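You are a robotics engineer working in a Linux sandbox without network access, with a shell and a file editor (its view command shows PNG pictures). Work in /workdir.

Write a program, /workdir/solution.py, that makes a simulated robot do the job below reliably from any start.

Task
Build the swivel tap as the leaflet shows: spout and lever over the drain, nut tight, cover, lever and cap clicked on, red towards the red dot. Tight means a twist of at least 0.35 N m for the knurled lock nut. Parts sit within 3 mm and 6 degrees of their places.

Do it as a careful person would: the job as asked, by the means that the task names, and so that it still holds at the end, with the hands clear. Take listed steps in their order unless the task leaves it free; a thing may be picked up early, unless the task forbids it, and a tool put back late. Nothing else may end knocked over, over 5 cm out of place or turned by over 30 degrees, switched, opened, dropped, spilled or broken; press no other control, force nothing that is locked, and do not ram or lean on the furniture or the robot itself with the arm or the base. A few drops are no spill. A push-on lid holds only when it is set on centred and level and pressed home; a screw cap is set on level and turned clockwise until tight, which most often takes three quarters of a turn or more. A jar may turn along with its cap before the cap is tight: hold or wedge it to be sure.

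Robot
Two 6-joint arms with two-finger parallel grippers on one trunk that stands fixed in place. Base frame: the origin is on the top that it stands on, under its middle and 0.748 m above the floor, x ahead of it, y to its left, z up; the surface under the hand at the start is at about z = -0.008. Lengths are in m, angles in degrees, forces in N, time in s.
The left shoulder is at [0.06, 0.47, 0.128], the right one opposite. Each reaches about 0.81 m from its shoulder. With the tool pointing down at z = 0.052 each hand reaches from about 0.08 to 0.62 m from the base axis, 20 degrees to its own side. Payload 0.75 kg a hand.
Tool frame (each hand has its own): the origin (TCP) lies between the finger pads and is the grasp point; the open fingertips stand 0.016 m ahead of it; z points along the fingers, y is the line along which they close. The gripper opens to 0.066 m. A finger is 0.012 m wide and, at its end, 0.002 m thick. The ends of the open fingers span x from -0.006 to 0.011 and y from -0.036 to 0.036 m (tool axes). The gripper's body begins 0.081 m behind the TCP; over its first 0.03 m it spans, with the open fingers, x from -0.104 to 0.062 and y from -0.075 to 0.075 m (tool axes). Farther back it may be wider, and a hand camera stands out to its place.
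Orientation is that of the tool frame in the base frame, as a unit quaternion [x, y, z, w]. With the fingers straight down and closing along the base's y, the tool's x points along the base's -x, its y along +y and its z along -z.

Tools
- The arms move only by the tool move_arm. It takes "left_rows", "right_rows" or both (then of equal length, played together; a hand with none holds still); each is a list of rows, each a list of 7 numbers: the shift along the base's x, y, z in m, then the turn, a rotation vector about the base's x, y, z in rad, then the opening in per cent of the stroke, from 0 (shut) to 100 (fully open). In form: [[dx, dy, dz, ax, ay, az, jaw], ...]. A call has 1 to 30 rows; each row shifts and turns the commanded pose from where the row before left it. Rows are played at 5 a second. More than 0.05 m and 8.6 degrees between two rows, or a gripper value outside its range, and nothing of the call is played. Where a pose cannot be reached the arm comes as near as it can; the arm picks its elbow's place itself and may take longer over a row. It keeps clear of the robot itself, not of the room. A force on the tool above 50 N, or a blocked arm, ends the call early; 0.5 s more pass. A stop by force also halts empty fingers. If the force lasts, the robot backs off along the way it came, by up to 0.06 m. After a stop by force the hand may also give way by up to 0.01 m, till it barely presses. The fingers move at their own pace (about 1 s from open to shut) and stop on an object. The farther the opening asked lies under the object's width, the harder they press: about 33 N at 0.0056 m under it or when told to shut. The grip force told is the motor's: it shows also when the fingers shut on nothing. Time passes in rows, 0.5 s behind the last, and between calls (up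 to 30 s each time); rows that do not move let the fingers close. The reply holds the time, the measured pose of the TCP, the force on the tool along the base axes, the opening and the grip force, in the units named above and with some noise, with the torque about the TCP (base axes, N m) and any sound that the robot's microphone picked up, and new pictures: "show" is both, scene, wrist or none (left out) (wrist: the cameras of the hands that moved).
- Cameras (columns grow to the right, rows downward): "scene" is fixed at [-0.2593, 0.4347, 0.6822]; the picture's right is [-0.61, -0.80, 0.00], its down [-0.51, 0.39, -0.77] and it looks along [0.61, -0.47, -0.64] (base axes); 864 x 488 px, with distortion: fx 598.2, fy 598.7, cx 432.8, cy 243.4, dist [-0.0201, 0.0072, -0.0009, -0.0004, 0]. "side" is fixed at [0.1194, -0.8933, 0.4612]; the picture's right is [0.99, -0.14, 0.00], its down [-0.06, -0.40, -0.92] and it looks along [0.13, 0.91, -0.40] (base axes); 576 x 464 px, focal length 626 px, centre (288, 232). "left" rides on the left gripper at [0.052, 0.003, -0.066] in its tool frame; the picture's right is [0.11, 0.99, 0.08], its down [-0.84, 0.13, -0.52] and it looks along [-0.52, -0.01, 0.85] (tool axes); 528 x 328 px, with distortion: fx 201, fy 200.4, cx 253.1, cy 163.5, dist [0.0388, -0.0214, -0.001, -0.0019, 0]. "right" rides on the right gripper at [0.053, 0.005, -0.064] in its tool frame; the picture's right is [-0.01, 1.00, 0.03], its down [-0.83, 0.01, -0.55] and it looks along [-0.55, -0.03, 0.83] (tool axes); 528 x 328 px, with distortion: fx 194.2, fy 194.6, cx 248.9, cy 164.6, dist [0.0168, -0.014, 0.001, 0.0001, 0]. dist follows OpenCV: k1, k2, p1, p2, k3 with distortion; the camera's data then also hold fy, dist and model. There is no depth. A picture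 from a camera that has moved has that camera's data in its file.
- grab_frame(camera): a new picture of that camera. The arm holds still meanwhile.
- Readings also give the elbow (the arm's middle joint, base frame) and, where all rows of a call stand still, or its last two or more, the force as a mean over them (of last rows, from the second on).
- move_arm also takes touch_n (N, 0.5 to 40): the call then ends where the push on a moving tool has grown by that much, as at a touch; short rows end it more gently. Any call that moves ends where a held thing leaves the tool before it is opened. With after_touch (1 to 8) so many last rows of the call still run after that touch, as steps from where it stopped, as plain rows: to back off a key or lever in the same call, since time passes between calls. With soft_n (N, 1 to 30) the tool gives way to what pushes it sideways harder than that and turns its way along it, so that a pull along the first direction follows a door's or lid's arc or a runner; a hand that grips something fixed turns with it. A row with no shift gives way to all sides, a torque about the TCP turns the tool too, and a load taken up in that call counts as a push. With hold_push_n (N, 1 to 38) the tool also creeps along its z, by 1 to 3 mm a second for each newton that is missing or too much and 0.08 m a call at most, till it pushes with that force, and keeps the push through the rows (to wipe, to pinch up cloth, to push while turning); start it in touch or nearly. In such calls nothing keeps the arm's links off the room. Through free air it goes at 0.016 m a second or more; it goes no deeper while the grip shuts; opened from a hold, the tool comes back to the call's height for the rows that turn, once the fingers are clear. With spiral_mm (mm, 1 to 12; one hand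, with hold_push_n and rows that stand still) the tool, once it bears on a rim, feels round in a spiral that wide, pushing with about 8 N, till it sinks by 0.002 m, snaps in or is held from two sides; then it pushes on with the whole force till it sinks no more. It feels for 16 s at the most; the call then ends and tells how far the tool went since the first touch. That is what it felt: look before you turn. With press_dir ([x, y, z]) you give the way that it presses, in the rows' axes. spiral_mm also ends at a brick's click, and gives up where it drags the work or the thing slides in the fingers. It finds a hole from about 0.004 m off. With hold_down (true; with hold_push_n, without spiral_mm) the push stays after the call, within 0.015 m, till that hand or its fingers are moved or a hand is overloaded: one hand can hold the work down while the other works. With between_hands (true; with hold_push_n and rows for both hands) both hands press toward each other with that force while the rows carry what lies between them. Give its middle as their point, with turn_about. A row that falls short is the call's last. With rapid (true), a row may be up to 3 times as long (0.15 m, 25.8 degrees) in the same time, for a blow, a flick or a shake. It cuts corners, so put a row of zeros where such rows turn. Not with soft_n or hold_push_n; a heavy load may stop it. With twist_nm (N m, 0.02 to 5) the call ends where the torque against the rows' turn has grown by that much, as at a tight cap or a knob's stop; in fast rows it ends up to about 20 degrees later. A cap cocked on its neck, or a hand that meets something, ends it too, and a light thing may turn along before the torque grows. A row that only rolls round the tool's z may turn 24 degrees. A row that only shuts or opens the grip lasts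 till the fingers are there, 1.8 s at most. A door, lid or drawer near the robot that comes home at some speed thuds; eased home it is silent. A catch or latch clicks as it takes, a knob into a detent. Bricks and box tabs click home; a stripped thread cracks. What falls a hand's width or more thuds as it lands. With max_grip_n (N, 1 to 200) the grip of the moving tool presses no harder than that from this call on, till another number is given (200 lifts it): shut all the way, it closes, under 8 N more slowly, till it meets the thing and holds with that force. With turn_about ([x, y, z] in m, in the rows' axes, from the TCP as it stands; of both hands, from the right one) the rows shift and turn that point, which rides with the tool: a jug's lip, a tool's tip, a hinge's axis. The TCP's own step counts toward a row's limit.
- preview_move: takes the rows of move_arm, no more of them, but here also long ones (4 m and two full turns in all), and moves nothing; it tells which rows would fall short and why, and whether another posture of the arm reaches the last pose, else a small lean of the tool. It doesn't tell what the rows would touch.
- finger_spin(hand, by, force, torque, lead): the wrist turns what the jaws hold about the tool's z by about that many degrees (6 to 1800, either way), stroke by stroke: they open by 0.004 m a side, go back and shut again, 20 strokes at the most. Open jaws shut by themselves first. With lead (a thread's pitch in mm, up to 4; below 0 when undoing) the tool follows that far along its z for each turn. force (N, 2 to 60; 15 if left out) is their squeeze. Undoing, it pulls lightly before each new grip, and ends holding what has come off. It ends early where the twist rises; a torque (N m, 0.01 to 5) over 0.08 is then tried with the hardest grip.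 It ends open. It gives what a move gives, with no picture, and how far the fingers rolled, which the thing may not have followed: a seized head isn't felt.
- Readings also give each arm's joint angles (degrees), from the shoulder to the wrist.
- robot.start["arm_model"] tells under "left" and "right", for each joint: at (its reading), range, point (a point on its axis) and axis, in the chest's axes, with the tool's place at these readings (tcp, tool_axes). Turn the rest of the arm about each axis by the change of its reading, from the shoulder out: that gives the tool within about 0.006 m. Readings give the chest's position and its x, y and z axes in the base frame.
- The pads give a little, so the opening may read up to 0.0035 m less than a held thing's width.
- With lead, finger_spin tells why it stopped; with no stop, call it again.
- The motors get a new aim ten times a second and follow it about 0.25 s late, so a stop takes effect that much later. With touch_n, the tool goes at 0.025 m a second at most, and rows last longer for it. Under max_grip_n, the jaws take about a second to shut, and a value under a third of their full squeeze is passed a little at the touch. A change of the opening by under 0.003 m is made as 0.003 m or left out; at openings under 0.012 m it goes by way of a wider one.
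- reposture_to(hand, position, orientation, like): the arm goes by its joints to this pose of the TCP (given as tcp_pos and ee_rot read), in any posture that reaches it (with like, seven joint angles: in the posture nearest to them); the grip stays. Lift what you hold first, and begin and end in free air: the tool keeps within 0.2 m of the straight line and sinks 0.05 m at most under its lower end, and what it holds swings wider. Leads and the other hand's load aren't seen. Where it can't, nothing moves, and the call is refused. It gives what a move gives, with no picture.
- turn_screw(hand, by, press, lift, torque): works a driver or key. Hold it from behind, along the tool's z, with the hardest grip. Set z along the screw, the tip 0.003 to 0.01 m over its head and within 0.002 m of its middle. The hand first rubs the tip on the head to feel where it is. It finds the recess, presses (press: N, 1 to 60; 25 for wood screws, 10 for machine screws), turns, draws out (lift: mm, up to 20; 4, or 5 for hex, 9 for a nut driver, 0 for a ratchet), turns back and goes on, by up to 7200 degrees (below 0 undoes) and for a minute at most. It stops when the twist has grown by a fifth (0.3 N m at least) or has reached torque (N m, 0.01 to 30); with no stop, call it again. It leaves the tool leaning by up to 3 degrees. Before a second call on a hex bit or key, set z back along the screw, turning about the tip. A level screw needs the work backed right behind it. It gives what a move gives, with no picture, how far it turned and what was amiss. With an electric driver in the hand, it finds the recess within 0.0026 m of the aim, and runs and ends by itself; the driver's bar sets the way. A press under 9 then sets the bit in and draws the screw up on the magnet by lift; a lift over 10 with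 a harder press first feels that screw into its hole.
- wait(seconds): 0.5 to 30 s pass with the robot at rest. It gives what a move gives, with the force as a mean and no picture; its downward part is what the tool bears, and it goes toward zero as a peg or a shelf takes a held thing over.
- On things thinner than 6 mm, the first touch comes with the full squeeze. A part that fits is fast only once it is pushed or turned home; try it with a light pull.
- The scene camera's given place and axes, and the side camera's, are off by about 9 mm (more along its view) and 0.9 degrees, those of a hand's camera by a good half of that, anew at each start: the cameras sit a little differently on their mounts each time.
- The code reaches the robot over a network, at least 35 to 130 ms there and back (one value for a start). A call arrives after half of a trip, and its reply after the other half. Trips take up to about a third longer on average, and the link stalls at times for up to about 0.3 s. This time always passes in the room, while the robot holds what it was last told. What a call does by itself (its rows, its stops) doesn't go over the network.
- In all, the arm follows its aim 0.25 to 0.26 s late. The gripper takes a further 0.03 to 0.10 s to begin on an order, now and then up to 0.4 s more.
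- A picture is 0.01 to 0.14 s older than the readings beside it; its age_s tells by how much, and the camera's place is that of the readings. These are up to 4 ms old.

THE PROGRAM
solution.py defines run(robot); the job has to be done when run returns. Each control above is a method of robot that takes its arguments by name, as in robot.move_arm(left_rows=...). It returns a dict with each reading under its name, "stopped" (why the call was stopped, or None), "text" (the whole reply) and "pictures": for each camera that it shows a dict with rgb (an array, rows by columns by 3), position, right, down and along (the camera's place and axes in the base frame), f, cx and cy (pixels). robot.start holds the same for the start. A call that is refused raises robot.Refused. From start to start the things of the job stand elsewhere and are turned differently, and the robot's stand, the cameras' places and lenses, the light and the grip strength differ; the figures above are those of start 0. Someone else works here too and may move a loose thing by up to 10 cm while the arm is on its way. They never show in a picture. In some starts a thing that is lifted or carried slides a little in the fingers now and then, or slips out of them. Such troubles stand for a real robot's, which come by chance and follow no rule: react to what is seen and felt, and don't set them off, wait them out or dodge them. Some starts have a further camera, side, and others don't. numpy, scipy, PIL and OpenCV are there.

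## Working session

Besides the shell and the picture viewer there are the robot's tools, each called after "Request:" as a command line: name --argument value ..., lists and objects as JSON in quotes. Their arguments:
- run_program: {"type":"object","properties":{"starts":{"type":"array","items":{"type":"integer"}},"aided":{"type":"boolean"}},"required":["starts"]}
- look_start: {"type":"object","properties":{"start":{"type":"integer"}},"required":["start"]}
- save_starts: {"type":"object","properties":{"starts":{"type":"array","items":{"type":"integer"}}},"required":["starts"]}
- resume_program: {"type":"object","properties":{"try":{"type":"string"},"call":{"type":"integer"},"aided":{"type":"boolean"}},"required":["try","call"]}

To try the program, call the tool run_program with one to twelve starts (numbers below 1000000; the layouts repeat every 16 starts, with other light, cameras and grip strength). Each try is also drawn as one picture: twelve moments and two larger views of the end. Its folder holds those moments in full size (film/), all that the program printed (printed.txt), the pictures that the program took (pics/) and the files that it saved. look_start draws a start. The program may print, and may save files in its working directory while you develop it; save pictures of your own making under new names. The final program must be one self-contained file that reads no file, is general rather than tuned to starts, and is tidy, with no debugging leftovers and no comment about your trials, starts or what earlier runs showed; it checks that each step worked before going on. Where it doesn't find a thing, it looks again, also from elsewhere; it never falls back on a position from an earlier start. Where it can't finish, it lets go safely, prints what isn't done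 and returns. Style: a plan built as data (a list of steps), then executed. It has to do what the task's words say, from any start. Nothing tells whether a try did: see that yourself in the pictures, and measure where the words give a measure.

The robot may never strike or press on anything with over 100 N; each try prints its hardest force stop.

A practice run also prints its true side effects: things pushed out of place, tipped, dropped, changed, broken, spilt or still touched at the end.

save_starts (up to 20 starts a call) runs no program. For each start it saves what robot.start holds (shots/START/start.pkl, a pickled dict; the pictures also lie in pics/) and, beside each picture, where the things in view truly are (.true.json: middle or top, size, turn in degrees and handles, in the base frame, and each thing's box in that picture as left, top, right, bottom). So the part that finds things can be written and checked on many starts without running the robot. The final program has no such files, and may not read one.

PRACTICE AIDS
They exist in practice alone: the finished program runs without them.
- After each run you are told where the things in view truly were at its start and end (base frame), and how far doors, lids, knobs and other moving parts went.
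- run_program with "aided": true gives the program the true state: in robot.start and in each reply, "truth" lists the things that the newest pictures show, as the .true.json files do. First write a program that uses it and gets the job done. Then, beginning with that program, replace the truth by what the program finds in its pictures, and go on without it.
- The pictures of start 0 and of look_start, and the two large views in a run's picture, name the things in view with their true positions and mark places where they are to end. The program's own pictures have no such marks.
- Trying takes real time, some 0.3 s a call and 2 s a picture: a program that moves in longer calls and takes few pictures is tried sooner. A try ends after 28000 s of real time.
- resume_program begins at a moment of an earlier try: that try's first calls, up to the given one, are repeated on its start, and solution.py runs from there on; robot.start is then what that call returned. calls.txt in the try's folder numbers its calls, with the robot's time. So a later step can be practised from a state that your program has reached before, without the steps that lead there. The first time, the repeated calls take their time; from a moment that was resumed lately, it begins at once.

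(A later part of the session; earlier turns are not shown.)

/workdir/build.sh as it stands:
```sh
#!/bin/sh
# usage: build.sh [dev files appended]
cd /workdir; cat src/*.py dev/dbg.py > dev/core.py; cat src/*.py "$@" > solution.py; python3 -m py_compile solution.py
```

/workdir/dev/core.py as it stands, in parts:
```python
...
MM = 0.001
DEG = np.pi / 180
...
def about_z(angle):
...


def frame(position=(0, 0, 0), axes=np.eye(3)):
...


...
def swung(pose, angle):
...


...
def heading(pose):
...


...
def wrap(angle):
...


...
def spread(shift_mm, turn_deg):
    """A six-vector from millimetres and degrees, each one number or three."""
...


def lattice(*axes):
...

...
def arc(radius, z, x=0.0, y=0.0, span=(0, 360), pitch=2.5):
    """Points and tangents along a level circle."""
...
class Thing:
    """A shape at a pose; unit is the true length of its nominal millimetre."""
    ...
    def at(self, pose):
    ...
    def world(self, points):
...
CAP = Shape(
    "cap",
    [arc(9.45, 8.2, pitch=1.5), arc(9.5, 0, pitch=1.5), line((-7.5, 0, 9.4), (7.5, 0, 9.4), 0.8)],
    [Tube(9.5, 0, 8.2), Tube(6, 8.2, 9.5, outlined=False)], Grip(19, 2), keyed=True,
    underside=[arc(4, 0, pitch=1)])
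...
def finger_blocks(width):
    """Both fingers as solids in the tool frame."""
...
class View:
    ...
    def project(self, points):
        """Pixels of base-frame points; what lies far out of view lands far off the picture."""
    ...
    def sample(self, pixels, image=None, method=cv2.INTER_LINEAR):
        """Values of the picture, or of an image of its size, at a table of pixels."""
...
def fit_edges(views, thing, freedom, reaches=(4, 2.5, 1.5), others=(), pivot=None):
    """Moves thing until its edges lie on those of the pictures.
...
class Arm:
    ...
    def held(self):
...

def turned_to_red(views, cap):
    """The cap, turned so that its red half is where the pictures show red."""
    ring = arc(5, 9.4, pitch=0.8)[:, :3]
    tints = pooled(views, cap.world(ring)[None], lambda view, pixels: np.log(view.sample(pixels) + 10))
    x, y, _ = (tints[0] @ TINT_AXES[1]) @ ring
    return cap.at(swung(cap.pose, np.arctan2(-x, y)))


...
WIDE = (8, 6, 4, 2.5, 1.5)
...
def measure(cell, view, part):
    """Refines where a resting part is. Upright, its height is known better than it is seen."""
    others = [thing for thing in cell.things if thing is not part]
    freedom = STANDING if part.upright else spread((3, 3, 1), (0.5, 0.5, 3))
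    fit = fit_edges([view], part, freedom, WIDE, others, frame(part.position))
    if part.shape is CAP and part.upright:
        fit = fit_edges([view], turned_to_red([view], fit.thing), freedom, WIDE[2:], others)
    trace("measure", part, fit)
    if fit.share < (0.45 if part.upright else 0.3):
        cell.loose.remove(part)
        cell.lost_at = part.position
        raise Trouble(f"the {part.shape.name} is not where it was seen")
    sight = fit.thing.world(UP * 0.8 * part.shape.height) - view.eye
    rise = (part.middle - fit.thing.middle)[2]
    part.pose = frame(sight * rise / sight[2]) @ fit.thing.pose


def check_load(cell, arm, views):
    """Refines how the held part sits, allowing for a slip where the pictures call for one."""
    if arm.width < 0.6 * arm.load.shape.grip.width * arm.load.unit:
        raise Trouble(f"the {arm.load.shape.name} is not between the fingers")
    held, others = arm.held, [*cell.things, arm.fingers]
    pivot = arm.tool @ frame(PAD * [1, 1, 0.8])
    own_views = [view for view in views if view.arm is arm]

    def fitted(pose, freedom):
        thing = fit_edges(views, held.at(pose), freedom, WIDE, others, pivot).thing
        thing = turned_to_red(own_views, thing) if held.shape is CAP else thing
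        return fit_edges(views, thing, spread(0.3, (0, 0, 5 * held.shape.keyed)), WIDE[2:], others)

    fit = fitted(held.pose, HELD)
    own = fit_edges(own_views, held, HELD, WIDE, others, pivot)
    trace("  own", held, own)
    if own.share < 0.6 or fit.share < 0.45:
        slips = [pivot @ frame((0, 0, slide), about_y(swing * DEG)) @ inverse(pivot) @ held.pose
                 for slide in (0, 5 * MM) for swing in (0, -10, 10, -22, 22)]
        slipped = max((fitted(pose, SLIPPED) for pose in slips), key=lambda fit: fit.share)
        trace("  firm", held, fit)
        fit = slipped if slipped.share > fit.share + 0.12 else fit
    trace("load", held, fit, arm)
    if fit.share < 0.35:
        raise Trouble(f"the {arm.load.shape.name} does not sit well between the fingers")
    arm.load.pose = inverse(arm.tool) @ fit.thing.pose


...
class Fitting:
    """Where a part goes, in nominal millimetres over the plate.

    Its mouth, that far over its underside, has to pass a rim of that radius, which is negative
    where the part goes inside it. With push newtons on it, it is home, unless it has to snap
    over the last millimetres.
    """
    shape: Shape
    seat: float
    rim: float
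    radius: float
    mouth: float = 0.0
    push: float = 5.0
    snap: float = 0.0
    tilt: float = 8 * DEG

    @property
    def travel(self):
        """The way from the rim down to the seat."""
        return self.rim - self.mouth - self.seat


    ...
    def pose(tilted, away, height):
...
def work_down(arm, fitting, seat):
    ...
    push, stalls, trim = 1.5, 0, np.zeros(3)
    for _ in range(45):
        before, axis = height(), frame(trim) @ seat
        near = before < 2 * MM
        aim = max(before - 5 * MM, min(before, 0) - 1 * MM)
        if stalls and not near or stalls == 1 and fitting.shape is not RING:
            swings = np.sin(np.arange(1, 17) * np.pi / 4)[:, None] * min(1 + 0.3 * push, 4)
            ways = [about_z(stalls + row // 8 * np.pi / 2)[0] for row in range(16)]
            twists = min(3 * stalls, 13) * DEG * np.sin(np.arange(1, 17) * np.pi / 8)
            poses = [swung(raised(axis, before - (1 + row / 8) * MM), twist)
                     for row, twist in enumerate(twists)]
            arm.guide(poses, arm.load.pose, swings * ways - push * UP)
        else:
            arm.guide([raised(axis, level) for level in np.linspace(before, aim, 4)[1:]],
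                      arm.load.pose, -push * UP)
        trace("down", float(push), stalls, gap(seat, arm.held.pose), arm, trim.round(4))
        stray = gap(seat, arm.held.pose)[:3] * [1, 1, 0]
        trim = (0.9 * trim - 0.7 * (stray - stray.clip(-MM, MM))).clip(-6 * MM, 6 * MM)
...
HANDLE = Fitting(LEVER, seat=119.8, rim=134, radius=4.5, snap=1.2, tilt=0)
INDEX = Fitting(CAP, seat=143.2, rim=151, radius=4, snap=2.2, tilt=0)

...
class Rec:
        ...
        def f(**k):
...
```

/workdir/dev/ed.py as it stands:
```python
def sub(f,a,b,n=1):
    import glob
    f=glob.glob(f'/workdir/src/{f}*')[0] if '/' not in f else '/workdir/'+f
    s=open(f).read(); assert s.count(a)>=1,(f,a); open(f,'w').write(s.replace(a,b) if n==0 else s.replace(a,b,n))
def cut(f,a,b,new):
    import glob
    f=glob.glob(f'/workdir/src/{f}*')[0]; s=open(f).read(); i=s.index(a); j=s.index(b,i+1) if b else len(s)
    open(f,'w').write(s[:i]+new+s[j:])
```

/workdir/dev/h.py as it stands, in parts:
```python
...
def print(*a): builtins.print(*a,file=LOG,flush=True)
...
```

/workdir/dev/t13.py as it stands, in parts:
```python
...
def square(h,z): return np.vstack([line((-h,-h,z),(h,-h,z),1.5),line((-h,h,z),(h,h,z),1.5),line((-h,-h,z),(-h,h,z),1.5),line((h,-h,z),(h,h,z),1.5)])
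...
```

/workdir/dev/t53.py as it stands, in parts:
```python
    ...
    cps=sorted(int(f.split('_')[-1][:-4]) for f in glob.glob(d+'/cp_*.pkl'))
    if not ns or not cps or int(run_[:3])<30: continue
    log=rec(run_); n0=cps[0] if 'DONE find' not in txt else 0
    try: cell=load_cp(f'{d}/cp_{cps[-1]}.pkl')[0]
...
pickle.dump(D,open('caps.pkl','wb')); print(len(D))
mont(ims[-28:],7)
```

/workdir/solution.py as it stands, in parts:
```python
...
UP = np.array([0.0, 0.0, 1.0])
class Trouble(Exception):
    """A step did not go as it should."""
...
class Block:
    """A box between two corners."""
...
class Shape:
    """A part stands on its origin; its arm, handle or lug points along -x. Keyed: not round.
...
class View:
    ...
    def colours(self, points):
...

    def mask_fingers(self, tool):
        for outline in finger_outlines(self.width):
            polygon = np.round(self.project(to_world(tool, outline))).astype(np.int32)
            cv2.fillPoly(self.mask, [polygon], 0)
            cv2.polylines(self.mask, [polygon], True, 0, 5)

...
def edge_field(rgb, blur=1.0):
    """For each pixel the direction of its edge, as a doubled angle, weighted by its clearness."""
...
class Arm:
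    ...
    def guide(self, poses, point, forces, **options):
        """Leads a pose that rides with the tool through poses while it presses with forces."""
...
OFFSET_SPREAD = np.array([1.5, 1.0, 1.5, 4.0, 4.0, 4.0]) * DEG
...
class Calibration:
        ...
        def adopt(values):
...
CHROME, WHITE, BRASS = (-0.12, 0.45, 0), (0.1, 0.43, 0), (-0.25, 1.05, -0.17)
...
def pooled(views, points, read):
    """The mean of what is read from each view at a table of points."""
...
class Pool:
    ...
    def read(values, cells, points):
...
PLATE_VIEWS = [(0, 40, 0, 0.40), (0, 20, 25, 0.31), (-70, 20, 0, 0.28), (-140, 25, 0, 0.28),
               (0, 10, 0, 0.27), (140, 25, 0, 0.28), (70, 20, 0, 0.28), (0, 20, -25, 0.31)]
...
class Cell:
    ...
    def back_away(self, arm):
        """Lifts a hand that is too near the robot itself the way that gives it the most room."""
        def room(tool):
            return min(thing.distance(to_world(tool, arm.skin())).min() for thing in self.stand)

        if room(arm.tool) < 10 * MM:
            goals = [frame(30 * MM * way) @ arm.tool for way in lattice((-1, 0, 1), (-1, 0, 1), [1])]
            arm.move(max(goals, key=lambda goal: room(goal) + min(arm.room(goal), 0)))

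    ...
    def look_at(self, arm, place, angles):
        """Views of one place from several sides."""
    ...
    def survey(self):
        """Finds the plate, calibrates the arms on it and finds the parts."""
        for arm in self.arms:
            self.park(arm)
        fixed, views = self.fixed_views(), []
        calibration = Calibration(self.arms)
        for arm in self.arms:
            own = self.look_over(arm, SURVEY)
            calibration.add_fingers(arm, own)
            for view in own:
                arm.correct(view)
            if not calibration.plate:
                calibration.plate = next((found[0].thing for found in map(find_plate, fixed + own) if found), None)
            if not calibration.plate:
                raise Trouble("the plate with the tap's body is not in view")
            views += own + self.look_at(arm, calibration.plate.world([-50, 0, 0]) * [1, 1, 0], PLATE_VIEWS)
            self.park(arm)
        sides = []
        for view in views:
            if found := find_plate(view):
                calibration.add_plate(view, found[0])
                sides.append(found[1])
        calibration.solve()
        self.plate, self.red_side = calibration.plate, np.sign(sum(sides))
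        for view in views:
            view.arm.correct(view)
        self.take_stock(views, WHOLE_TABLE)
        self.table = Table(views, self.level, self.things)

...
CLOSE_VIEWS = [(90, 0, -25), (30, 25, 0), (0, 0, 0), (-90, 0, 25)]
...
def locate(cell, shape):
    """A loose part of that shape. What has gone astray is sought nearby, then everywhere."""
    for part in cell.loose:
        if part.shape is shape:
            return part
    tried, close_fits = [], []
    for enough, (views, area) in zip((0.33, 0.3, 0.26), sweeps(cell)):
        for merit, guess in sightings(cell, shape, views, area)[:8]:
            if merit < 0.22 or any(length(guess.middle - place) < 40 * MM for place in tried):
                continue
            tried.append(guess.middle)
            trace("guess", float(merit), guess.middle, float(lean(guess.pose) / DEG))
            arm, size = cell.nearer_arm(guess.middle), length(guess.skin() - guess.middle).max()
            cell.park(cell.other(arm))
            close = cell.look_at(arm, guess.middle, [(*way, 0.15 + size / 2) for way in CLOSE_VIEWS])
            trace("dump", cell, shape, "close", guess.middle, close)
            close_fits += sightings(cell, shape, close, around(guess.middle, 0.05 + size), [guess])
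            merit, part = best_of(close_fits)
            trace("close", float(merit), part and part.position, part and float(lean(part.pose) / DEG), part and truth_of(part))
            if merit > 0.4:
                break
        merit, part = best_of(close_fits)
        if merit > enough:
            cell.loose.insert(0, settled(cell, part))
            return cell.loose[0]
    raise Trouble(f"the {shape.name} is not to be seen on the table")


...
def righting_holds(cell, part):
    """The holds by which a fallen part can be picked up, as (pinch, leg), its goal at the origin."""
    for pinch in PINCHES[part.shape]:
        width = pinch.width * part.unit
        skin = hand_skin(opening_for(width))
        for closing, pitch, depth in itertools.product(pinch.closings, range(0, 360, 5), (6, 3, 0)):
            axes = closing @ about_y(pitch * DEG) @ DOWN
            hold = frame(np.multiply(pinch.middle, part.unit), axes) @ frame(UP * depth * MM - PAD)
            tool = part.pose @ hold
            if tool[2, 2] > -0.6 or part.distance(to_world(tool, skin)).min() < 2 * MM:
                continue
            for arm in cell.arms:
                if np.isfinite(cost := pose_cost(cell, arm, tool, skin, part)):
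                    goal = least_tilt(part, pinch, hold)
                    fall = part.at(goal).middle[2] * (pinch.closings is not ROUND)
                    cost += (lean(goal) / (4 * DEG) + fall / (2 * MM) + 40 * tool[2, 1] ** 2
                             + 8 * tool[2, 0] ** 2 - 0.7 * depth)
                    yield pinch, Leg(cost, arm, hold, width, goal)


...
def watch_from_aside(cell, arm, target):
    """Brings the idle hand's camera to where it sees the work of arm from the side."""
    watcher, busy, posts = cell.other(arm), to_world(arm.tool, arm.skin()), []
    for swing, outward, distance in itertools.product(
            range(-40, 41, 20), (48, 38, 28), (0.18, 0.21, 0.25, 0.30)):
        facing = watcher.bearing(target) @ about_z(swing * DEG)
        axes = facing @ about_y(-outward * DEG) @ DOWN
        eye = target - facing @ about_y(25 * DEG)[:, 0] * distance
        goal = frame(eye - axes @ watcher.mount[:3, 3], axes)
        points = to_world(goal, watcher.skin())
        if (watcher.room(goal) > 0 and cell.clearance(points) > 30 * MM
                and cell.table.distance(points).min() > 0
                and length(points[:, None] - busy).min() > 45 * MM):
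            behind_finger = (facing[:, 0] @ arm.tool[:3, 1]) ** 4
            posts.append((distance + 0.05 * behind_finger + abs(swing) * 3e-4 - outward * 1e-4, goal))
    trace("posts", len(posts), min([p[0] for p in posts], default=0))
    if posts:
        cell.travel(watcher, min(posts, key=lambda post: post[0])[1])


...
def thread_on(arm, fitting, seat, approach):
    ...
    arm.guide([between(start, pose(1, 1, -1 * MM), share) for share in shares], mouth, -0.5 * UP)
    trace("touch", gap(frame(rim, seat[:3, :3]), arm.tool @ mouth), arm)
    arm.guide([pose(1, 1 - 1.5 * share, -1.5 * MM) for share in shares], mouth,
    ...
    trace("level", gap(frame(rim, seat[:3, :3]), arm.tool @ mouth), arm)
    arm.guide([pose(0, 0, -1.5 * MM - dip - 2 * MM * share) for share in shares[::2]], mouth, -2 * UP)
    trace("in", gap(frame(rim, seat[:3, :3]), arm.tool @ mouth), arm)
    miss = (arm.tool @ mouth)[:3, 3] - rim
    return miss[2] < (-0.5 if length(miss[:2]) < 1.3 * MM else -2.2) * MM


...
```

View /workdir/pics/m.png

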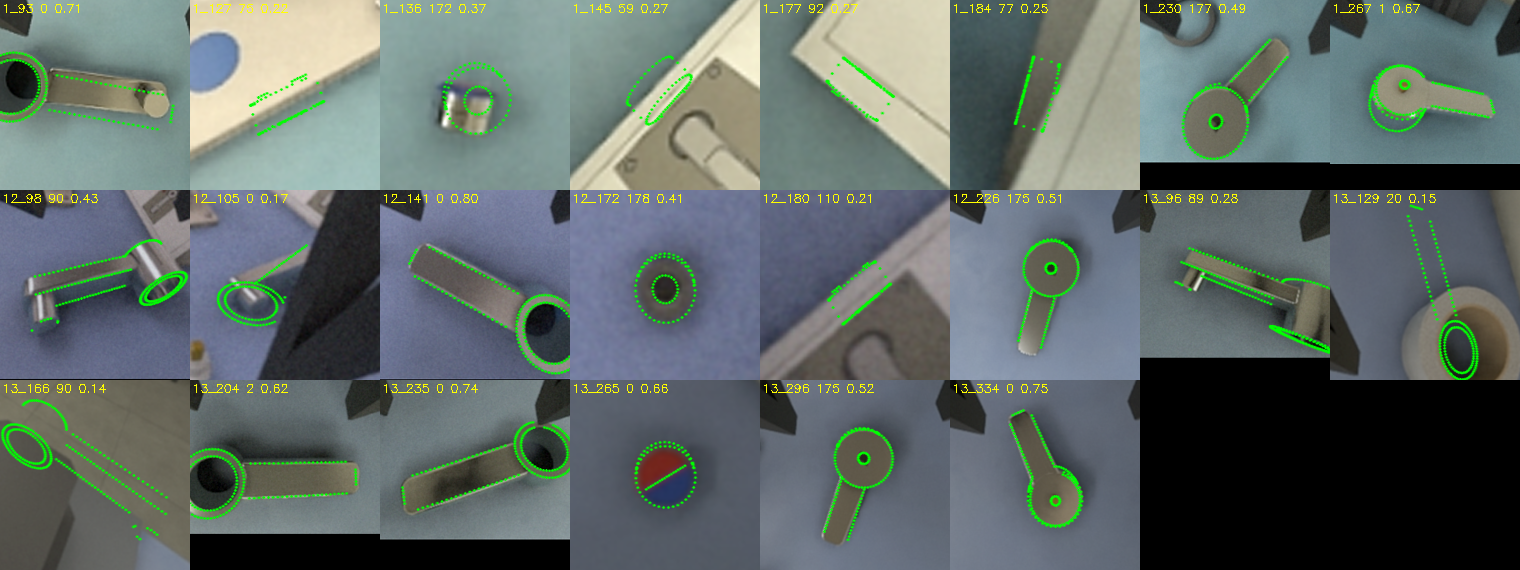

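```bash
cd /workdir/dev; sed -i "s|mont(ims\[-28:\],7)|mont(ims[-21:],'../pics/m.png',7)|" t53.py; python3 t53.py
```

```text
37
```

View /workdir/pics/m.png

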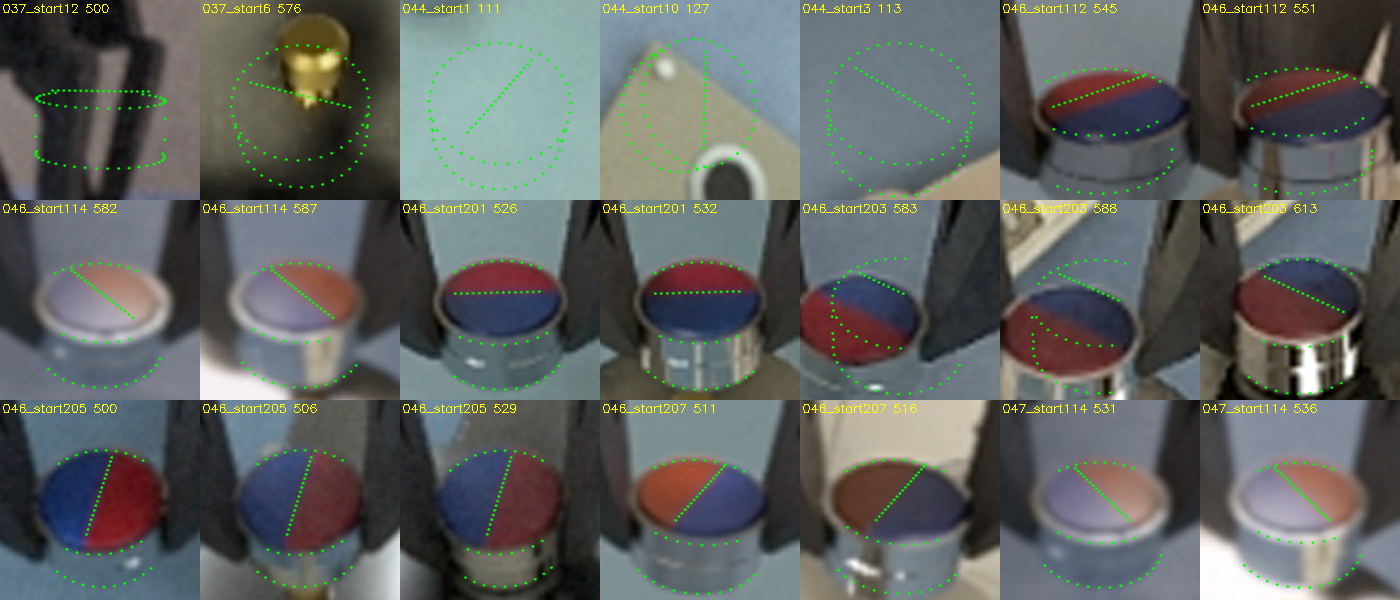

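```bash
cd /workdir/dev; sed -i "s|n0=cps\[0\] if 'DONE find' not in txt else 0|n0=cps[0] if len(log)<max(ns) else 0|; s|int(run_\[:3\])<30|int(run_[:3])<28|" t53.py; python3 t53.py; cat > t54.py <<'EOF'
from off import *
from core import *
D=pickle.load(open('caps.pkl','rb'))
def boundary(view,cap,R=7.5,z=9.4):
    for reach in (3,1.5):
        along,across=np.arange(-R,R+.1,0.5),np.arange(-reach,reach+.01,0.1)
        pts=lattice(along,across,[z]); 
        rgb=view.sample(view.project(cap.world(pts))[None],method=cv2.INTER_CUBIC)[0]
        red=(rgb[:,0]-rgb[:,2]).reshape(len(along),-1)
        slope=np.diff(red,axis=1).clip(0)**2
        mid=(slope*(across[1:]+across[:-1])/2).sum(1)/(slope.sum(1)+1e-9)
        a,b=np.polyfit(along,mid,1,w=np.sqrt(np.minimum(slope.sum(1),np.median(slope.sum(1)))))
        cap=cap.at(cap.pose@frame((0,b*cap.unit,0),about_z(np.arctan(a))))
    return cap
E=[]
for run_,n,v,P,unit,tool,w in D:
    v.rgb=v.rgb.astype(np.float32); fing=Thing(finger_blocks(w),tool,MM)
    cap=Thing(CAP,P,unit); f=fit_edges([v],cap,spread(1,0.1),WIDE,[fing])
    if f.share<0.6: continue
    c1=turned_to_red([v],f.thing); c2=fit_edges([v],c1,spread(0.3,(0,0,5)),WIDE[2:],[fing]).thing
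    e=[wrap(heading(P)-heading(c.pose))/DEG for c in (c1,c2,boundary(v,c1),boundary(v,c1,6.5),boundary(v,c1,5.5))]
    E.append(e); print(run_,n,round(f.share,2),np.round(e,1))
print(np.sqrt(np.mean(np.square(E),0)),np.abs(E).max(0))
EOF
python3 t54.py
```

```text
60
029_start10 491 0.77 [-3.1 -2.5 -2.1 -2.4 -2.6]
030_start10 491 0.82 [ 1.3 -1.2  0.4  0.1 -0.4]
030_start10 506 0.7 [ 1.3 -0.5  0.  -0.1 -0.5]
030_start10 520 0.84 [0.3 0.8 0.5 0.5 0.2]
030_start10 530 0.77 [ 0.7 -0.4 -0.7 -0.4 -0.5]
030_start10 540 0.74 [ 0.5 -0.8 -0.3 -0.4 -0.5]
030_start10 560 0.87 [ 1.5 -0.9  0.   0.4  0.3]
030_start10 580 0.76 [ 1.6 -1.2 -0.6 -0.4 -0.6]
030_start10 599 0.78 [ 1.4 -1.  -0.7 -0.4 -0.3]
030_start10 618 0.87 [ 1.5 -2.1 -1.2 -1.  -0.8]
031_start10 488 0.83 [-2.2 -1.3 -0.4 -0.5 -0.4]
031_start10 499 0.79 [-2.1 -1.3 -0.7 -0.7 -0.7]
031_start10 515 0.87 [-1.  -1.8 -0.7 -0.8 -0.7]
031_start10 637 0.86 [-2.5 -0.1  0.8  0.7  0.9]
031_start10 653 0.88 [-2.2  1.7  2.   2.1  2.1]
031_start10 677 0.75 [-3.6 -1.9 -0.3 -0.3 -0.4]
032_start2 583 0.94 [-0.8  0.5  0.9  0.9  0.9]
032_start2 588 0.94 [-1.4  0.4  0.6  0.6  0.5]
032_start2 614 0.89 [-1.8  0.4  0.7  0.7  0.7]
034_start1 613 0.7 [0.1 1.2 0.  0.  0.1]
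034_start1 618 0.82 [ 1.5 -0.   0.5  0.6  0.4]
034_start1 640 0.83 [ 0.3  0.5  0.2  0.2 -0.2]
034_start3 588 1.0 [0.3 0.3 0.3 0.3 0.3]
034_start3 593 0.86 [ 5.3  0.3  0.1 -0.1 -0.1]
034_start3 614 0.88 [ 4.6  0.2  0.1  0.  -0.1]
034_start4 515 0.86 [-2.9 -1.7  0.5  0.2 -0.1]
034_start4 521 1.0 [-0.2 -0.8 -0.3 -0.5 -1. ]
034_start4 550 0.95 [-3.   2.2  0.1  0.6  1.4]
037_start11 542 0.76 [-1.5 -1.  -0.  -0.3 -0.5]
037_start11 547 0.78 [-5.2 -2.6 -0.6 -0.8 -1.3]
037_start12 495 0.93 [ 3.3 -0.7  0.3  0.1 -0.2]
037_start12 500 0.85 [2.8 0.6 0.8 0.8 0.6]
037_start13 497 0.9 [-0.8 -0.7 -0.5 -0.6 -0.7]
037_start13 503 0.94 [ 2.9 -0.4 -0.2 -0.4 -0.6]
037_start15 520 0.96 [2.6 1.3 0.6 0.7 0.7]
037_start15 526 0.74 [0.3 0.9 0.5 0.5 0.6]
037_start6 576 0.96 [ 4.1 -0.6 -0.7 -0.7 -0.4]
037_start6 580 0.98 [-2.6 -0.8 -0.7 -0.8 -0.7]
037_start7 537 0.72 [ 6.1  1.1 -0.3 -0.   0.8]
037_start7 543 0.78 [3.2 1.5 0.9 1.1 1.1]
037_start8 643 0.86 [-1.6 -0.3  0.7  0.7  0.8]
037_start8 648 0.75 [-1.1 -0.9 -0.3 -0.3 -0.2]
037_start9 595 0.87 [-2.5 -0.5  0.8  0.6  0.7]
037_start9 601 0.85 [-1.9 -1.1  0.8  0.7  0.8]
046_start114 582 0.9 [-7.9 -4.6  0.8  0.2 -0.5]
046_start114 587 0.92 [-23.8  -4.2  -0.3  -0.6  -0.7]
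046_start201 526 0.82 [-3.2 -2.1 -0.9 -1.  -1.3]
046_start201 532 0.98 [-1.2 -0.3 -0.  -0.   0.1]
046_start203 613 0.93 [-15.8  -2.7   0.7   0.3   0.1]
046_start205 500 0.96 [-2.1 -1.2 -1.  -1.  -1.2]
046_start205 506 0.91 [ 2.1 -0.6 -0.7 -0.6 -0.6]
046_start205 529 0.83 [ 0.9  0.4 -0.2 -0.2 -0.5]
046_start207 511 0.84 [ 0.4  0.4 -0.3 -0.1 -0. ]
046_start207 516 0.69 [-0.4 -1.7 -0.6 -0.8 -1.3]
047_start114 531 0.98 [-9.7 -3.6  0.3  0.1  0.2]
047_start114 536 0.98 [-8.6 -2.2  0.6  0.4  0.4]
[4.9144 1.5357 0.6867 0.6986 0.7847] [23.8188  4.5786  2.115   2.3734  2.5734]
```

```bash
cd /workdir/dev && grep -n "turned_to_red\|def colours\|\.colours" ../src/*.py; cat > /tmp/e3.py <<'EOF'
from ed import *
cut('57','def turned_to_red',None,'''def turned_to_red(view, cap):
    """The cap, turned so that its red half and the border to its blue half are as pictured."""
    def redness(points):
        rgb = view.sample(view.project(cap.world(points))[None], method=cv2.INTER_CUBIC)[0]
        return rgb[:, 0] - rgb[:, 2]

    ring = arc(5, 9.4, pitch=0.8)[:, :3]
    x, y, _ = redness(ring) @ ring
    cap = cap.at(swung(cap.pose, np.arctan2(-x, y)))
    along, offset = np.arange(-7.5, 7.6, 0.5), 0
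    for reach in (3, 1.5):
        across = offset + np.arange(-reach, reach, 0.1)
        rise = np.diff(redness(lattice(along, across, [9.4])).reshape(len(along), -1)).clip(0) ** 2
        clearness = rise.sum(1) + 1e-9
        slope, offset = np.polyfit(along, rise @ across[1:] / clearness, 1,
                                   w=np.sqrt(np.minimum(clearness, np.median(clearness))))
        cap = cap.at(swung(cap.pose, np.arctan(slope)))
    return cap


''')
sub('75','''        fit = fit_edges([view], turned_to_red([view], fit.thing), freedom, WIDE[2:], others)
''','''        fit = fit_edges([view], turned_to_red(view, fit.thing), freedom, WIDE[2:], others)
''')
sub('75','''        thing = turned_to_red(own_views, thing) if held.shape is CAP else thing
        return fit_edges(views, thing, spread(0.3, (0, 0, 5 * held.shape.keyed)), WIDE[2:], others)
''','''        if held.shape is CAP:
            return fit_edges(views, turned_to_red(own_view, thing), spread(0.3, 0), WIDE[2:], others)
        return fit_edges(views, thing, spread(0.3, (0, 0, 5 * held.shape.keyed)), WIDE[2:], others)
''')
sub('75','own_views = [view for view in views if view.arm is arm]','own_view = next(view for view in views if view.arm is arm)')
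sub('75','fit_edges(own_views,','fit_edges([own_view],')
sub('75','(0.45 if part.upright else 0.3)','(0.37 if part.upright else 0.3)')
sub('80','''            twists = min(3 * stalls, 13) * DEG * np.sin(np.arange(1, 17) * np.pi / 8)
''','''            widest = 0 if near and fitting.snap else min(3 * DEG * stalls, fitting.twist)
            twists = widest * np.sin(np.arange(1, 17) * np.pi / 8)
''')
sub('80','''    tilt: float = 8 * DEG
''','''    tilt: float = 8 * DEG
    twist: float = 13 * DEG
''')
sub('80','''    over the last millimetres.
''','''    over the last millimetres. It may be tilted and twisted that far to get it on.
''')
sub('90','snap=2.2, tilt=0)','snap=2.2, tilt=0, twist=0)')
EOF
PYTHONPATH=. python3 /tmp/e3.py; cd ..; python3 release.py
```

```text
../src/30_vision.py:51:    def colours(self, points):
../src/57_finding.py:122:def turned_to_red(views, cap):
../src/75_picking.py:15:        fit = fit_edges([view], turned_to_red([view], fit.thing), freedom, WIDE[2:], others)
../src/75_picking.py:36:        thing = turned_to_red(own_views, thing) if held.shape is CAP else thing
long 401 return Shape("fingers", [], [Block((0.356 * z - 7,
long 937 terms += [own[:6] / OFFSET_SPREAD, own[6:9] / (3 *
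long 1161 fields = np.float32([pooled(pool.views, points, la
long 1310 goals = [frame(30 * MM * way) @ arm.tool for way i
long 1388 calibration.plate = next((found[0].thing for found
long 1391 views += own + self.look_at(arm, calibration.plate
long 1512 close = cell.look_at(arm, guess.middle, [(*way, 0.
long 1669 return fit_edges(views, turned_to_red(own_view, th
long 1793 """The holds by which a fallen part can be picked 
long 1989 posts.append((distance + 0.05 * behind_finger + ab
long 2025 arm.guide([pose(0, 0, -1.5 * MM - dip - 2 * MM * s
2344 lines
```

```bash
cd /workdir && sed -n 273,300p src/20_shapes.py; cat src/50_calib.py; sed -n 1,104p src/57_finding.py; cat src/58_tumbled.py
```

```text
def finger_blocks(width):
    """Both fingers as solids in the tool frame."""
    y = width / 2 / MM
    spans = [(z, sorted([side * y, side * (y + 9.5 - 0.467 * z)]))
             for z in (6, -6, -20, -36, -54) for side in (-1, 1)]
    return Shape("fingers", [], [Block((0.356 * z - 7, low, z), (12.4 - 0.19 * z, high, 0.87 * z + 11))
                                 for z, (low, high) in spans])


def finger_shape(width):
    """The straight outlines of both fingers in the tool frame, at an opening of width metres."""
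    y = width / 2 / MM
    edges = [line((9.54, y + 0.53, 14), (17.0, y + 18.73, -25), 1.5)]
    if width > 25 * MM:
        edges += [line((8, y - 0.2, 15), (0, y - 0.2, 15), 1.3),
                  line((-1, y - 0.2, 15), (-18.8, y + 4.66, -35), 1.8)]
    return Shape("fingers", [mirrored(*edges)], [])


def finger_outlines(width):
    """Polygons in the tool frame that cover the fingers as their own camera sees them."""
    corners = np.array([(-23.5, 6, -48), (-1, -0.2, 15), (9.2, -0.2, 15), (19.5, 25.5, -39),
                        (21, 70, -38), (-10, 70, -60)]) * MM + [0, width / 2, 0]
    outline = np.vstack([np.linspace(a, b, 12) for a, b in zip(corners, corners[1:])])
    return outline, outline * [1, -1, 1]


# ---------------------------------------------------------------- calibration

OFFSET_SPREAD = np.array([1.5, 1.0, 1.5, 4.0, 4.0, 4.0]) * DEG


def whitener(covariance):
    return np.linalg.inv(np.linalg.cholesky(covariance))


def carried_over(covariance, pose):
    """The covariance of a step taken in the frame of pose, as one taken in the outer frame."""
    axes = pose[:3, :3]
    change = np.block([[axes, np.cross(pose[:3, 3], axes.T).T], [np.zeros((3, 3)), axes]])
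    return change @ covariance @ change.T


class Calibration:
    """The plate's pose and size, joint offsets and camera mounts that explain all sightings."""

    def __init__(self, arms):
        self.arms, self.plate = arms, None
        self.sightings = []
        self.mounts = {}

    def add_fingers(self, arm, views):
        fit = fit_mount(views, arm.told_mount)
        if fit.share > 0.5:
            arm.mount = inverse(fit.thing.pose)
            covariance = 4 * len(views) * fit.covariance + np.diag(spread(0.15, 0.1) ** 2)
        else:
            arm.mount, covariance = arm.told_mount, np.diag(spread(6, 0.6) ** 2)
        self.mounts[arm] = arm.mount, whitener(covariance)

    def add_plate(self, view, fit):
        seen = inverse(view.pose) @ fit.thing.pose
        play = carried_over(np.diag(spread(0.3, 0.1) ** 2), inverse(seen))
        self.sightings.append((view.arm, view.joints, seen[:3, 3] / fit.thing.unit, seen[:3, :3],
                               whitener(4 * fit.covariance + play)))

    def solve(self):
        def adopt(values):
            self.plate = Thing(PLATE, frame(values[:3], about_z(values[3])), values[4] * MM)
            for arm, own in zip(self.arms, values[5:].reshape(-1, 15)):
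                arm.offsets, arm.shift = own[:6].copy(), own[6:9].copy()
                arm.mount = self.mounts[arm][0] @ step_pose(own[9:])

        def misses(values):
            adopt(values)
            terms = [[(values[4] - 1) / 0.08, values[2] / 0.02]]
            for arm, own in zip(self.arms, values[5:].reshape(-1, 15)):
                terms += [own[:6] / OFFSET_SPREAD, own[6:9] / (3 * MM), self.mounts[arm][1] @ own[9:]]
            for arm, joints, place, axes, weight in self.sightings:
                seen = arm.tool_at(joints) @ arm.mount @ frame(place * self.plate.unit, axes)
                miss = weight @ pose_step(inverse(seen) @ self.plate.pose)
                terms.append(miss / (1 + miss @ miss / 25) ** 0.3)
            return np.concatenate(terms)

        start = [self.plate.position, [heading(self.plate.pose), self.plate.unit / MM]]
        for arm in self.arms:
            start += [arm.offsets, arm.shift, pose_step(inverse(self.mounts[arm][0]) @ arm.mount)]
        result = least_squares(misses, np.concatenate(start), x_scale=0.01, max_nfev=40)
        adopt(result.x)
        return result


# ---------------------------------------------------------------- finding parts

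# A tint is how much lighter, warmer and more purple than the table a surface looks.
TINT_AXES = np.float32([[1 / 3, 1 / 3, 1 / 3], [1, 0, -1], [0.5, -1, 0.5]])
BARE, BLACK, HOLE = (-0.05, 0, 0), (-0.7, 0.22, 0), (-1.15, 0.22, 0)
CHROME, WHITE, BRASS = (-0.12, 0.45, 0), (0.1, 0.43, 0), (-0.25, 1.05, -0.17)
RED, BLUE, BRASS_HOLE = (-0.4, 1.0, 0.3), (-0.3, -0.3, 0.25), (-1.15, 0.55, -0.07)
SLIDING = spread((3, 3, 0), (0, 0, 4))  # the freedom of a fit to a part on a known level


@dataclass
class Look:
    """A part from above: circles of these radii at one height, and patches with their tints."""
    height: float
    radii: list
    patches: list


LOOKS = {
    RING: Look(7.7, [27, 21], [(arc(24, 7.7), BLACK), (arc(5, 0), BARE)]),
    SPOUT: Look(40, [26.8, 21], [(arc(24, 40), CHROME), (arc(12, 40), HOLE),
                                 (mirrored(line((-35, 10, 35.8), (-125, 10, 35.8), 9)), CHROME)]),
    CARTRIDGE: Look(34.2, [15.1], [(arc(10, 34.2), WHITE), (arc(2, 58), BRASS),
                                   (line((-17.5, -2, 27), (-17.5, 2, 27)), RED)]),
    NUT: Look(15, [22.6, 10.75], [(arc(17, 15), BRASS), (arc(6, 15), BRASS_HOLE)]),
    COVER: Look(24.4, [11], [(arc(17, 24.4), CHROME), (arc(6, 24.4), HOLE)]),
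    LEVER: Look(22, [22.9], [(arc(12, 22), CHROME), (arc(1, 25), BRASS),
                           (mirrored(line((-30, 8, 21), (-82, 8, 21), 6)), CHROME)]),
    CAP: Look(8.2, [9.45], [(arc(3, 9, 0, 5), RED), (arc(3, 9, 0, -5), BLUE)]),
}


def best_of(found):
    """The best of several (merit, part)."""
    return max(found, key=lambda each: each[0], default=(0, None))


def likeness(tints, wanted):
    tolerance = [0.35, 0.1, 0.06] + np.abs(wanted) * [0, 0.25, 0.3]
    misses = (tints.clip([-1.3, -0.35, -0.2], [0.3, 1.1, 0.35]) - wanted) / tolerance
    return 1 / (1 + (misses ** 2).sum(-1) / 3)


def circle_strength(field, radius):
    """For each cell, how well the edge field agrees with a circle of that many cells around it."""
    steps = np.arange(-int(radius) - 3, int(radius) + 4)
    offsets = np.stack(np.meshgrid(steps, steps), -1)
    band = np.exp(-((length(offsets) - radius) / 0.8) ** 2)
    kernel = doubled(offsets) * (band / band.sum() / (length(offsets) ** 2 + 1e-9))[..., None]
    return sum(cv2.filter2D(field[..., axis], -1, kernel[..., axis]) for axis in (0, 1))


def pooled(views, points, read):
    """The mean of what is read from each view at a table of points."""
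    total, weights = 0, 0.3
    for view in views:
        pixels = view.project(points)
        nearness = (view.eye - points)[..., 2].clip(0) / length(view.eye - points) ** 3
        weight = np.float32(view.shows(pixels) * nearness)[..., None]
        total, weights = total + weight * read(view, pixels), weights + weight
    return total / weights


class Pool:
    """Pictures of the table taken together; at each point the nearest and steepest count most."""

    def __init__(self, views):
        self.views, self.tints = views, {}
        self.fields = {view: edge_field(view.rgb) for view in views}
        for view in views:
            tints = np.log(view.rgb + 10) @ TINT_AXES.T
            self.tints[view] = tints - np.median(tints[table_pixels(view) * view.mask > 0], 0)

    def tints_at(self, view, pixels):
        return view.sample(pixels, self.tints[view])

    def nearest(self, place):
        seeing = [view for view in self.views if view.shows(view.project(place))]
        return sorted(seeing, key=lambda view: length(view.eye - place))[:6]

    def tint_match(self, views, part, turns):
        """For each turn of the part, how well the tints agree with its look."""
        matches = []
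        for patch, wanted in LOOKS[part.shape].patches:
            tints = pooled(views, part.world(patch[:, :3] @ turns), self.tints_at)
            matches.append(likeness(tints, wanted).mean(1))
        return np.exp(np.log(matches).mean(0))

    def edge_match(self, views, part, turns):
        """For each turn of the part, how well the pictures' edges run along its own."""
        edges = np.vstack(part.shape.edges)
        onward = part.world((edges[:, :3] + 0.1 * edges[:, 3:]) @ turns)

        def agreement(view, pixels):
            along = view.project(onward) - pixels
            along /= length(along)[..., None] + 1e-12
            return -(view.sample(pixels, self.fields[view]) * doubled(along)).sum(2, keepdims=True)

        return pooled(views, part.world(edges[:, :3] @ turns), agreement).mean((1, 2))

    def candidates(self, shape, chart, level, unit, others):
        """Where a part may stand on that level clear of the others, as (merit, part)."""
        look = LOOKS[shape]
        field = pooled(self.views, chart.points(level + look.height * unit),
# ---------------------------------------------------------------- finding fallen parts

ROLLS = np.array([0, 20, 50, 90, 160, 180]) * DEG
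LAYER = 6 * MM
# points inside each part, which show its tints whichever way it lies
CORES = {
    RING: [(arc(24, 4, pitch=12), BLACK)],
    SPOUT: [(line((-28, 0, 26), (-125, 0, 26), 12), CHROME)],
    CARTRIDGE: [(arc(5, 6), (-0.2, -0.3, 0)), (arc(5, 28), WHITE), (arc(1, 55), BRASS)],
    NUT: [(arc(19, 7.5, pitch=12), BRASS)],
    COVER: [(arc(19, 15, pitch=12), CHROME)],
    LEVER: [(arc(12, 12, pitch=12), CHROME), (line((-30, 0, 18), (-82, 0, 18), 10), CHROME)],
    CAP: [(arc(6.5, 3, pitch=5), CHROME)],
}


def postures(shape):
    """Axes for all the ways in which a part may come to rest. A long one rests on its far end."""
    if shape in (SPOUT, LEVER):
        ways = lattice(np.arange(0, 360, 3) * DEG, np.array([0, 90, -90, 180]) * DEG)
        return [about_z(yaw) @ about_y(-7 * DEG * abs(np.sin(0.85 * roll))) @ about_x(roll)
                for yaw, roll in ways]
    rolls = ROLLS[ROLLS < 100 * DEG] if shape is RING else ROLLS
    ways = lattice(np.arange(0, 360, 12) * DEG, rolls, np.arange(3 if shape is CAP else 1) * 2.1)
    return [about_z(yaw) @ about_x(roll) @ about_z(spin) for yaw, roll, spin in ways]


def rough_poses(pool, part, chart, levels, allowed):
    """Lays the part in every posture over the allowed cells. Gives the likeliest of each kind."""
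    layers = [chart.points(levels[0] + index * LAYER) for index in range(14)]
    fields = np.float32([pooled(pool.views, points, lambda view, at: edge_field(view.sample(at), 0.7))
                         for points in layers]).reshape(-1, 2)
    tints = np.float32([pooled(pool.views, points, pool.tints_at) for points in layers])
    likenesses = [likeness(tints, wanted).ravel() for _, wanted in CORES[part.shape]]

    def read(values, cells, points):
        steps = np.round((points - levels[0] * UP) / [chart.pitch, chart.pitch, LAYER]).astype(int)
        offsets = steps @ [1, allowed.shape[1], allowed.size]
        return values.take(cells[:, None] + offsets, 0, mode="wrap")

    found = []
    for axes, level in itertools.product(postures(part.shape), levels):
        laid, cells = part.at(frame(axes=axes)).resting(level), np.flatnonzero(allowed)
        tinted = np.mean([read(values, cells, laid.world(core[:, :3])).mean(1)
                          for values, (core, _) in zip(likenesses, CORES[part.shape])], 0)
        cells, tinted = cells[tinted >= 0.5 * tinted.max()], tinted[tinted >= 0.5 * tinted.max()]
        points, tangents = laid.edges(0.3 * UP)
        scores = -np.tensordot(read(fields, cells, points), doubled(tangents)) * tinted ** 0.5
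        place = chart.places.reshape(-1, 2)[cells[scores.argmax()]]
        found.append((scores.max() / len(points), laid.at(frame((*place, 0)) @ laid.pose)))
    kinds = [], [], []  # standing, lying and upside down
    for _, laid in sorted(found, key=lambda each: -each[0]):
        kind = kinds[round(lean(laid.pose) / (90 * DEG))]
        if len(kind) < 10 and all(length(laid.middle - other.middle) > 8 * MM
                                  or laid.pose[:3, 2] @ other.pose[:3, 2] < 0.9 for other in kind):
            kind.append(laid)
    return sum(kinds, [])


def confirmed(views, thing, others):
    """The share of a thing's edges that the views confirm, alike for edges of all directions."""
    shown, matched = 10 * np.eye(2), np.zeros((2, 2))
    for view in views:
        own = fit_edges([view], thing, spread(0.3, 0), (2.5, 1.5), others).thing
        _, pixels, normals = view.outline(own, others)
        if len(pixels):
            offsets, contrast = view.nearest_edges(pixels, normals, 1.5)
            ways = normals @ view.pose[:2, :2].T
            found = (np.abs(offsets) < 0.7) & (contrast > max(4, 2 * view.grain))
            shown += ways.T @ ways
            matched += ways[found].T @ ways[found]
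    return np.sqrt(max(np.linalg.det(matched), 0) / np.linalg.det(shown))


def fit_fallen(pool, part, freedom, others):
    """Fits a part that may lie in any way. Gives (merit, part)."""
    views = pool.nearest(part.middle)
    if not views:
        return 0, part
    part = fit_edges(views, part, freedom, (6, 4, 3, 2, 1.5), others, frame(part.middle)).thing
    tinted = [likeness(pooled(views, part.world(core[None, :, :3]), pool.tints_at), wanted).mean()
              for core, wanted in CORES[part.shape]]
    if lean(part.pose) < 45 * DEG:
        tinted = pool.tint_match(views, part, np.eye(3)[None])
    return confirmed(views, part, others) * np.mean(tinted) ** 0.5, part
```

```bash
cd /workdir/dev && cat > /tmp/e4.py <<'EOF'
from ed import *
sub('20','''    return Shape("fingers", [], [Block((0.356 * z - 7, low, z), (12.4 - 0.19 * z, high, 0.87 * z + 11))
                                 for z, (low, high) in spans])
''','''    blocks = [Block((0.356 * z - 7, low, z), (12.4 - 0.19 * z, high, 0.87 * z + 11))
              for z, (low, high) in spans]
    return Shape("fingers", [], blocks)
''')
cut('30','    def colours(','    def mask_fingers','')
sub('50','''                terms += [own[:6] / OFFSET_SPREAD, own[6:9] / (3 * MM), self.mounts[arm][1] @ own[9:]]
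''','''                terms += [own[:6] / OFFSET_SPREAD, own[6:9] / (3 * MM),
                          self.mounts[arm][1] @ own[9:]]
''')
sub('50','''        result = least_squares(misses, np.concatenate(start), x_scale=0.01, max_nfev=40)
        adopt(result.x)
        return result
''','''        adopt(least_squares(misses, np.concatenate(start), x_scale=0.01, max_nfev=40).x)
''')
sub('57','''(arc(1, 25), BRASS),
                           (mirrored''','''(arc(1, 25), BRASS),
                             (mirrored''')
sub('58','''    fields = np.float32([pooled(pool.views, points, lambda view, at: edge_field(view.sample(at), 0.7))
                         for points in layers]).reshape(-1, 2)
''','''    fields = [pooled(pool.views, points, lambda view, pixels: edge_field(view.sample(pixels), 0.7))
              for points in layers]
    fields = np.float32(fields).reshape(-1, 2)
''')
sub('60','''            goals = [frame(30 * MM * way) @ arm.tool for way in lattice((-1, 0, 1), (-1, 0, 1), [1])]
''','''            ways = lattice((-30, 0, 30), (-30, 0, 30), [30]) * MM
            goals = [frame(way) @ arm.tool for way in ways]
''')
sub('60','''            if not calibration.plate:
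                calibration.plate = next((found[0].thing for found in map(find_plate, fixed + own) if found), None)
            if not calibration.plate:
                raise Trouble("the plate with the tap's body is not in view")
            views += own + self.look_at(arm, calibration.plate.world([-50, 0, 0]) * [1, 1, 0], PLATE_VIEWS)
''','''            plates = (found[0].thing for found in map(find_plate, fixed + own) if found)
            calibration.plate = calibration.plate or next(plates, None)
            if not calibration.plate:
                raise Trouble("the plate with the tap's body is not in view")
            middle = calibration.plate.world([-50, 0, 0]) * [1, 1, 0]
            views += own + self.look_at(arm, middle, PLATE_VIEWS)
''')
sub('65','''            close = cell.look_at(arm, guess.middle, [(*way, 0.15 + size / 2) for way in CLOSE_VIEWS])
''','''            ways = [(*way, 0.15 + size / 2) for way in CLOSE_VIEWS]
            close = cell.look_at(arm, guess.middle, ways)
''')
sub('75','''        if held.shape is CAP:
            return fit_edges(views, turned_to_red(own_view, thing), spread(0.3, 0), WIDE[2:], others)
        return fit_edges(views, thing, spread(0.3, (0, 0, 5 * held.shape.keyed)), WIDE[2:], others)
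''','''        twist = 5 * held.shape.keyed
        if held.shape is CAP:
            thing, twist = turned_to_red(own_view, thing), 0
        return fit_edges(views, thing, spread(0.3, (0, 0, twist)), WIDE[2:], others)
''')
sub('77','The holds by which a fallen part can be picked up, as (pinch, leg), its goal at the origin.','The holds for picking a fallen part up, as (pinch, leg), with the goal at the origin.')
sub('80','''            posts.append((distance + 0.05 * behind_finger + abs(swing) * 3e-4 - outward * 1e-4, goal))
''','''            cost = distance + 0.05 * behind_finger + abs(swing) * 3e-4 - outward * 1e-4
            posts.append((cost, goal))
''')
sub('80','''    arm.guide([pose(0, 0, -1.5 * MM - dip - 2 * MM * share) for share in shares[::2]], mouth, -2 * UP)
''','''    arm.guide([pose(0, 0, -1.5 * MM - dip - 2 * MM * share) for share in shares[::2]], mouth,
              -2 * UP)
''')
EOF
PYTHONPATH=. python3 /tmp/e4.py; cd ..; python3 release.py; python3 - <<'EOF'
import ast,re
s=open('/workdir/solution.py').read()
names=set()
for n in ast.walk(ast.parse(s)):
    if isinstance(n,(ast.FunctionDef,ast.ClassDef)): names.add(n.name)
    elif isinstance(n,ast.Name) and isinstance(n.ctx,ast.Store): names.add(n.id)
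    elif isinstance(n,ast.Attribute) and isinstance(n.ctx,ast.Store): names.add(n.attr)
    elif isinstance(n,ast.alias): names.add(n.asname or n.name)
print([n for n in names if len(re.findall(r'\b'+n+r'\b',s))<2])
EOF
python3 -m pyflakes solution.py 2>&1 | head; ./build.sh dev/dbg.py dev/h.py
```

```text
2348 lines
[]
python3.13: No module named pyflakes
```

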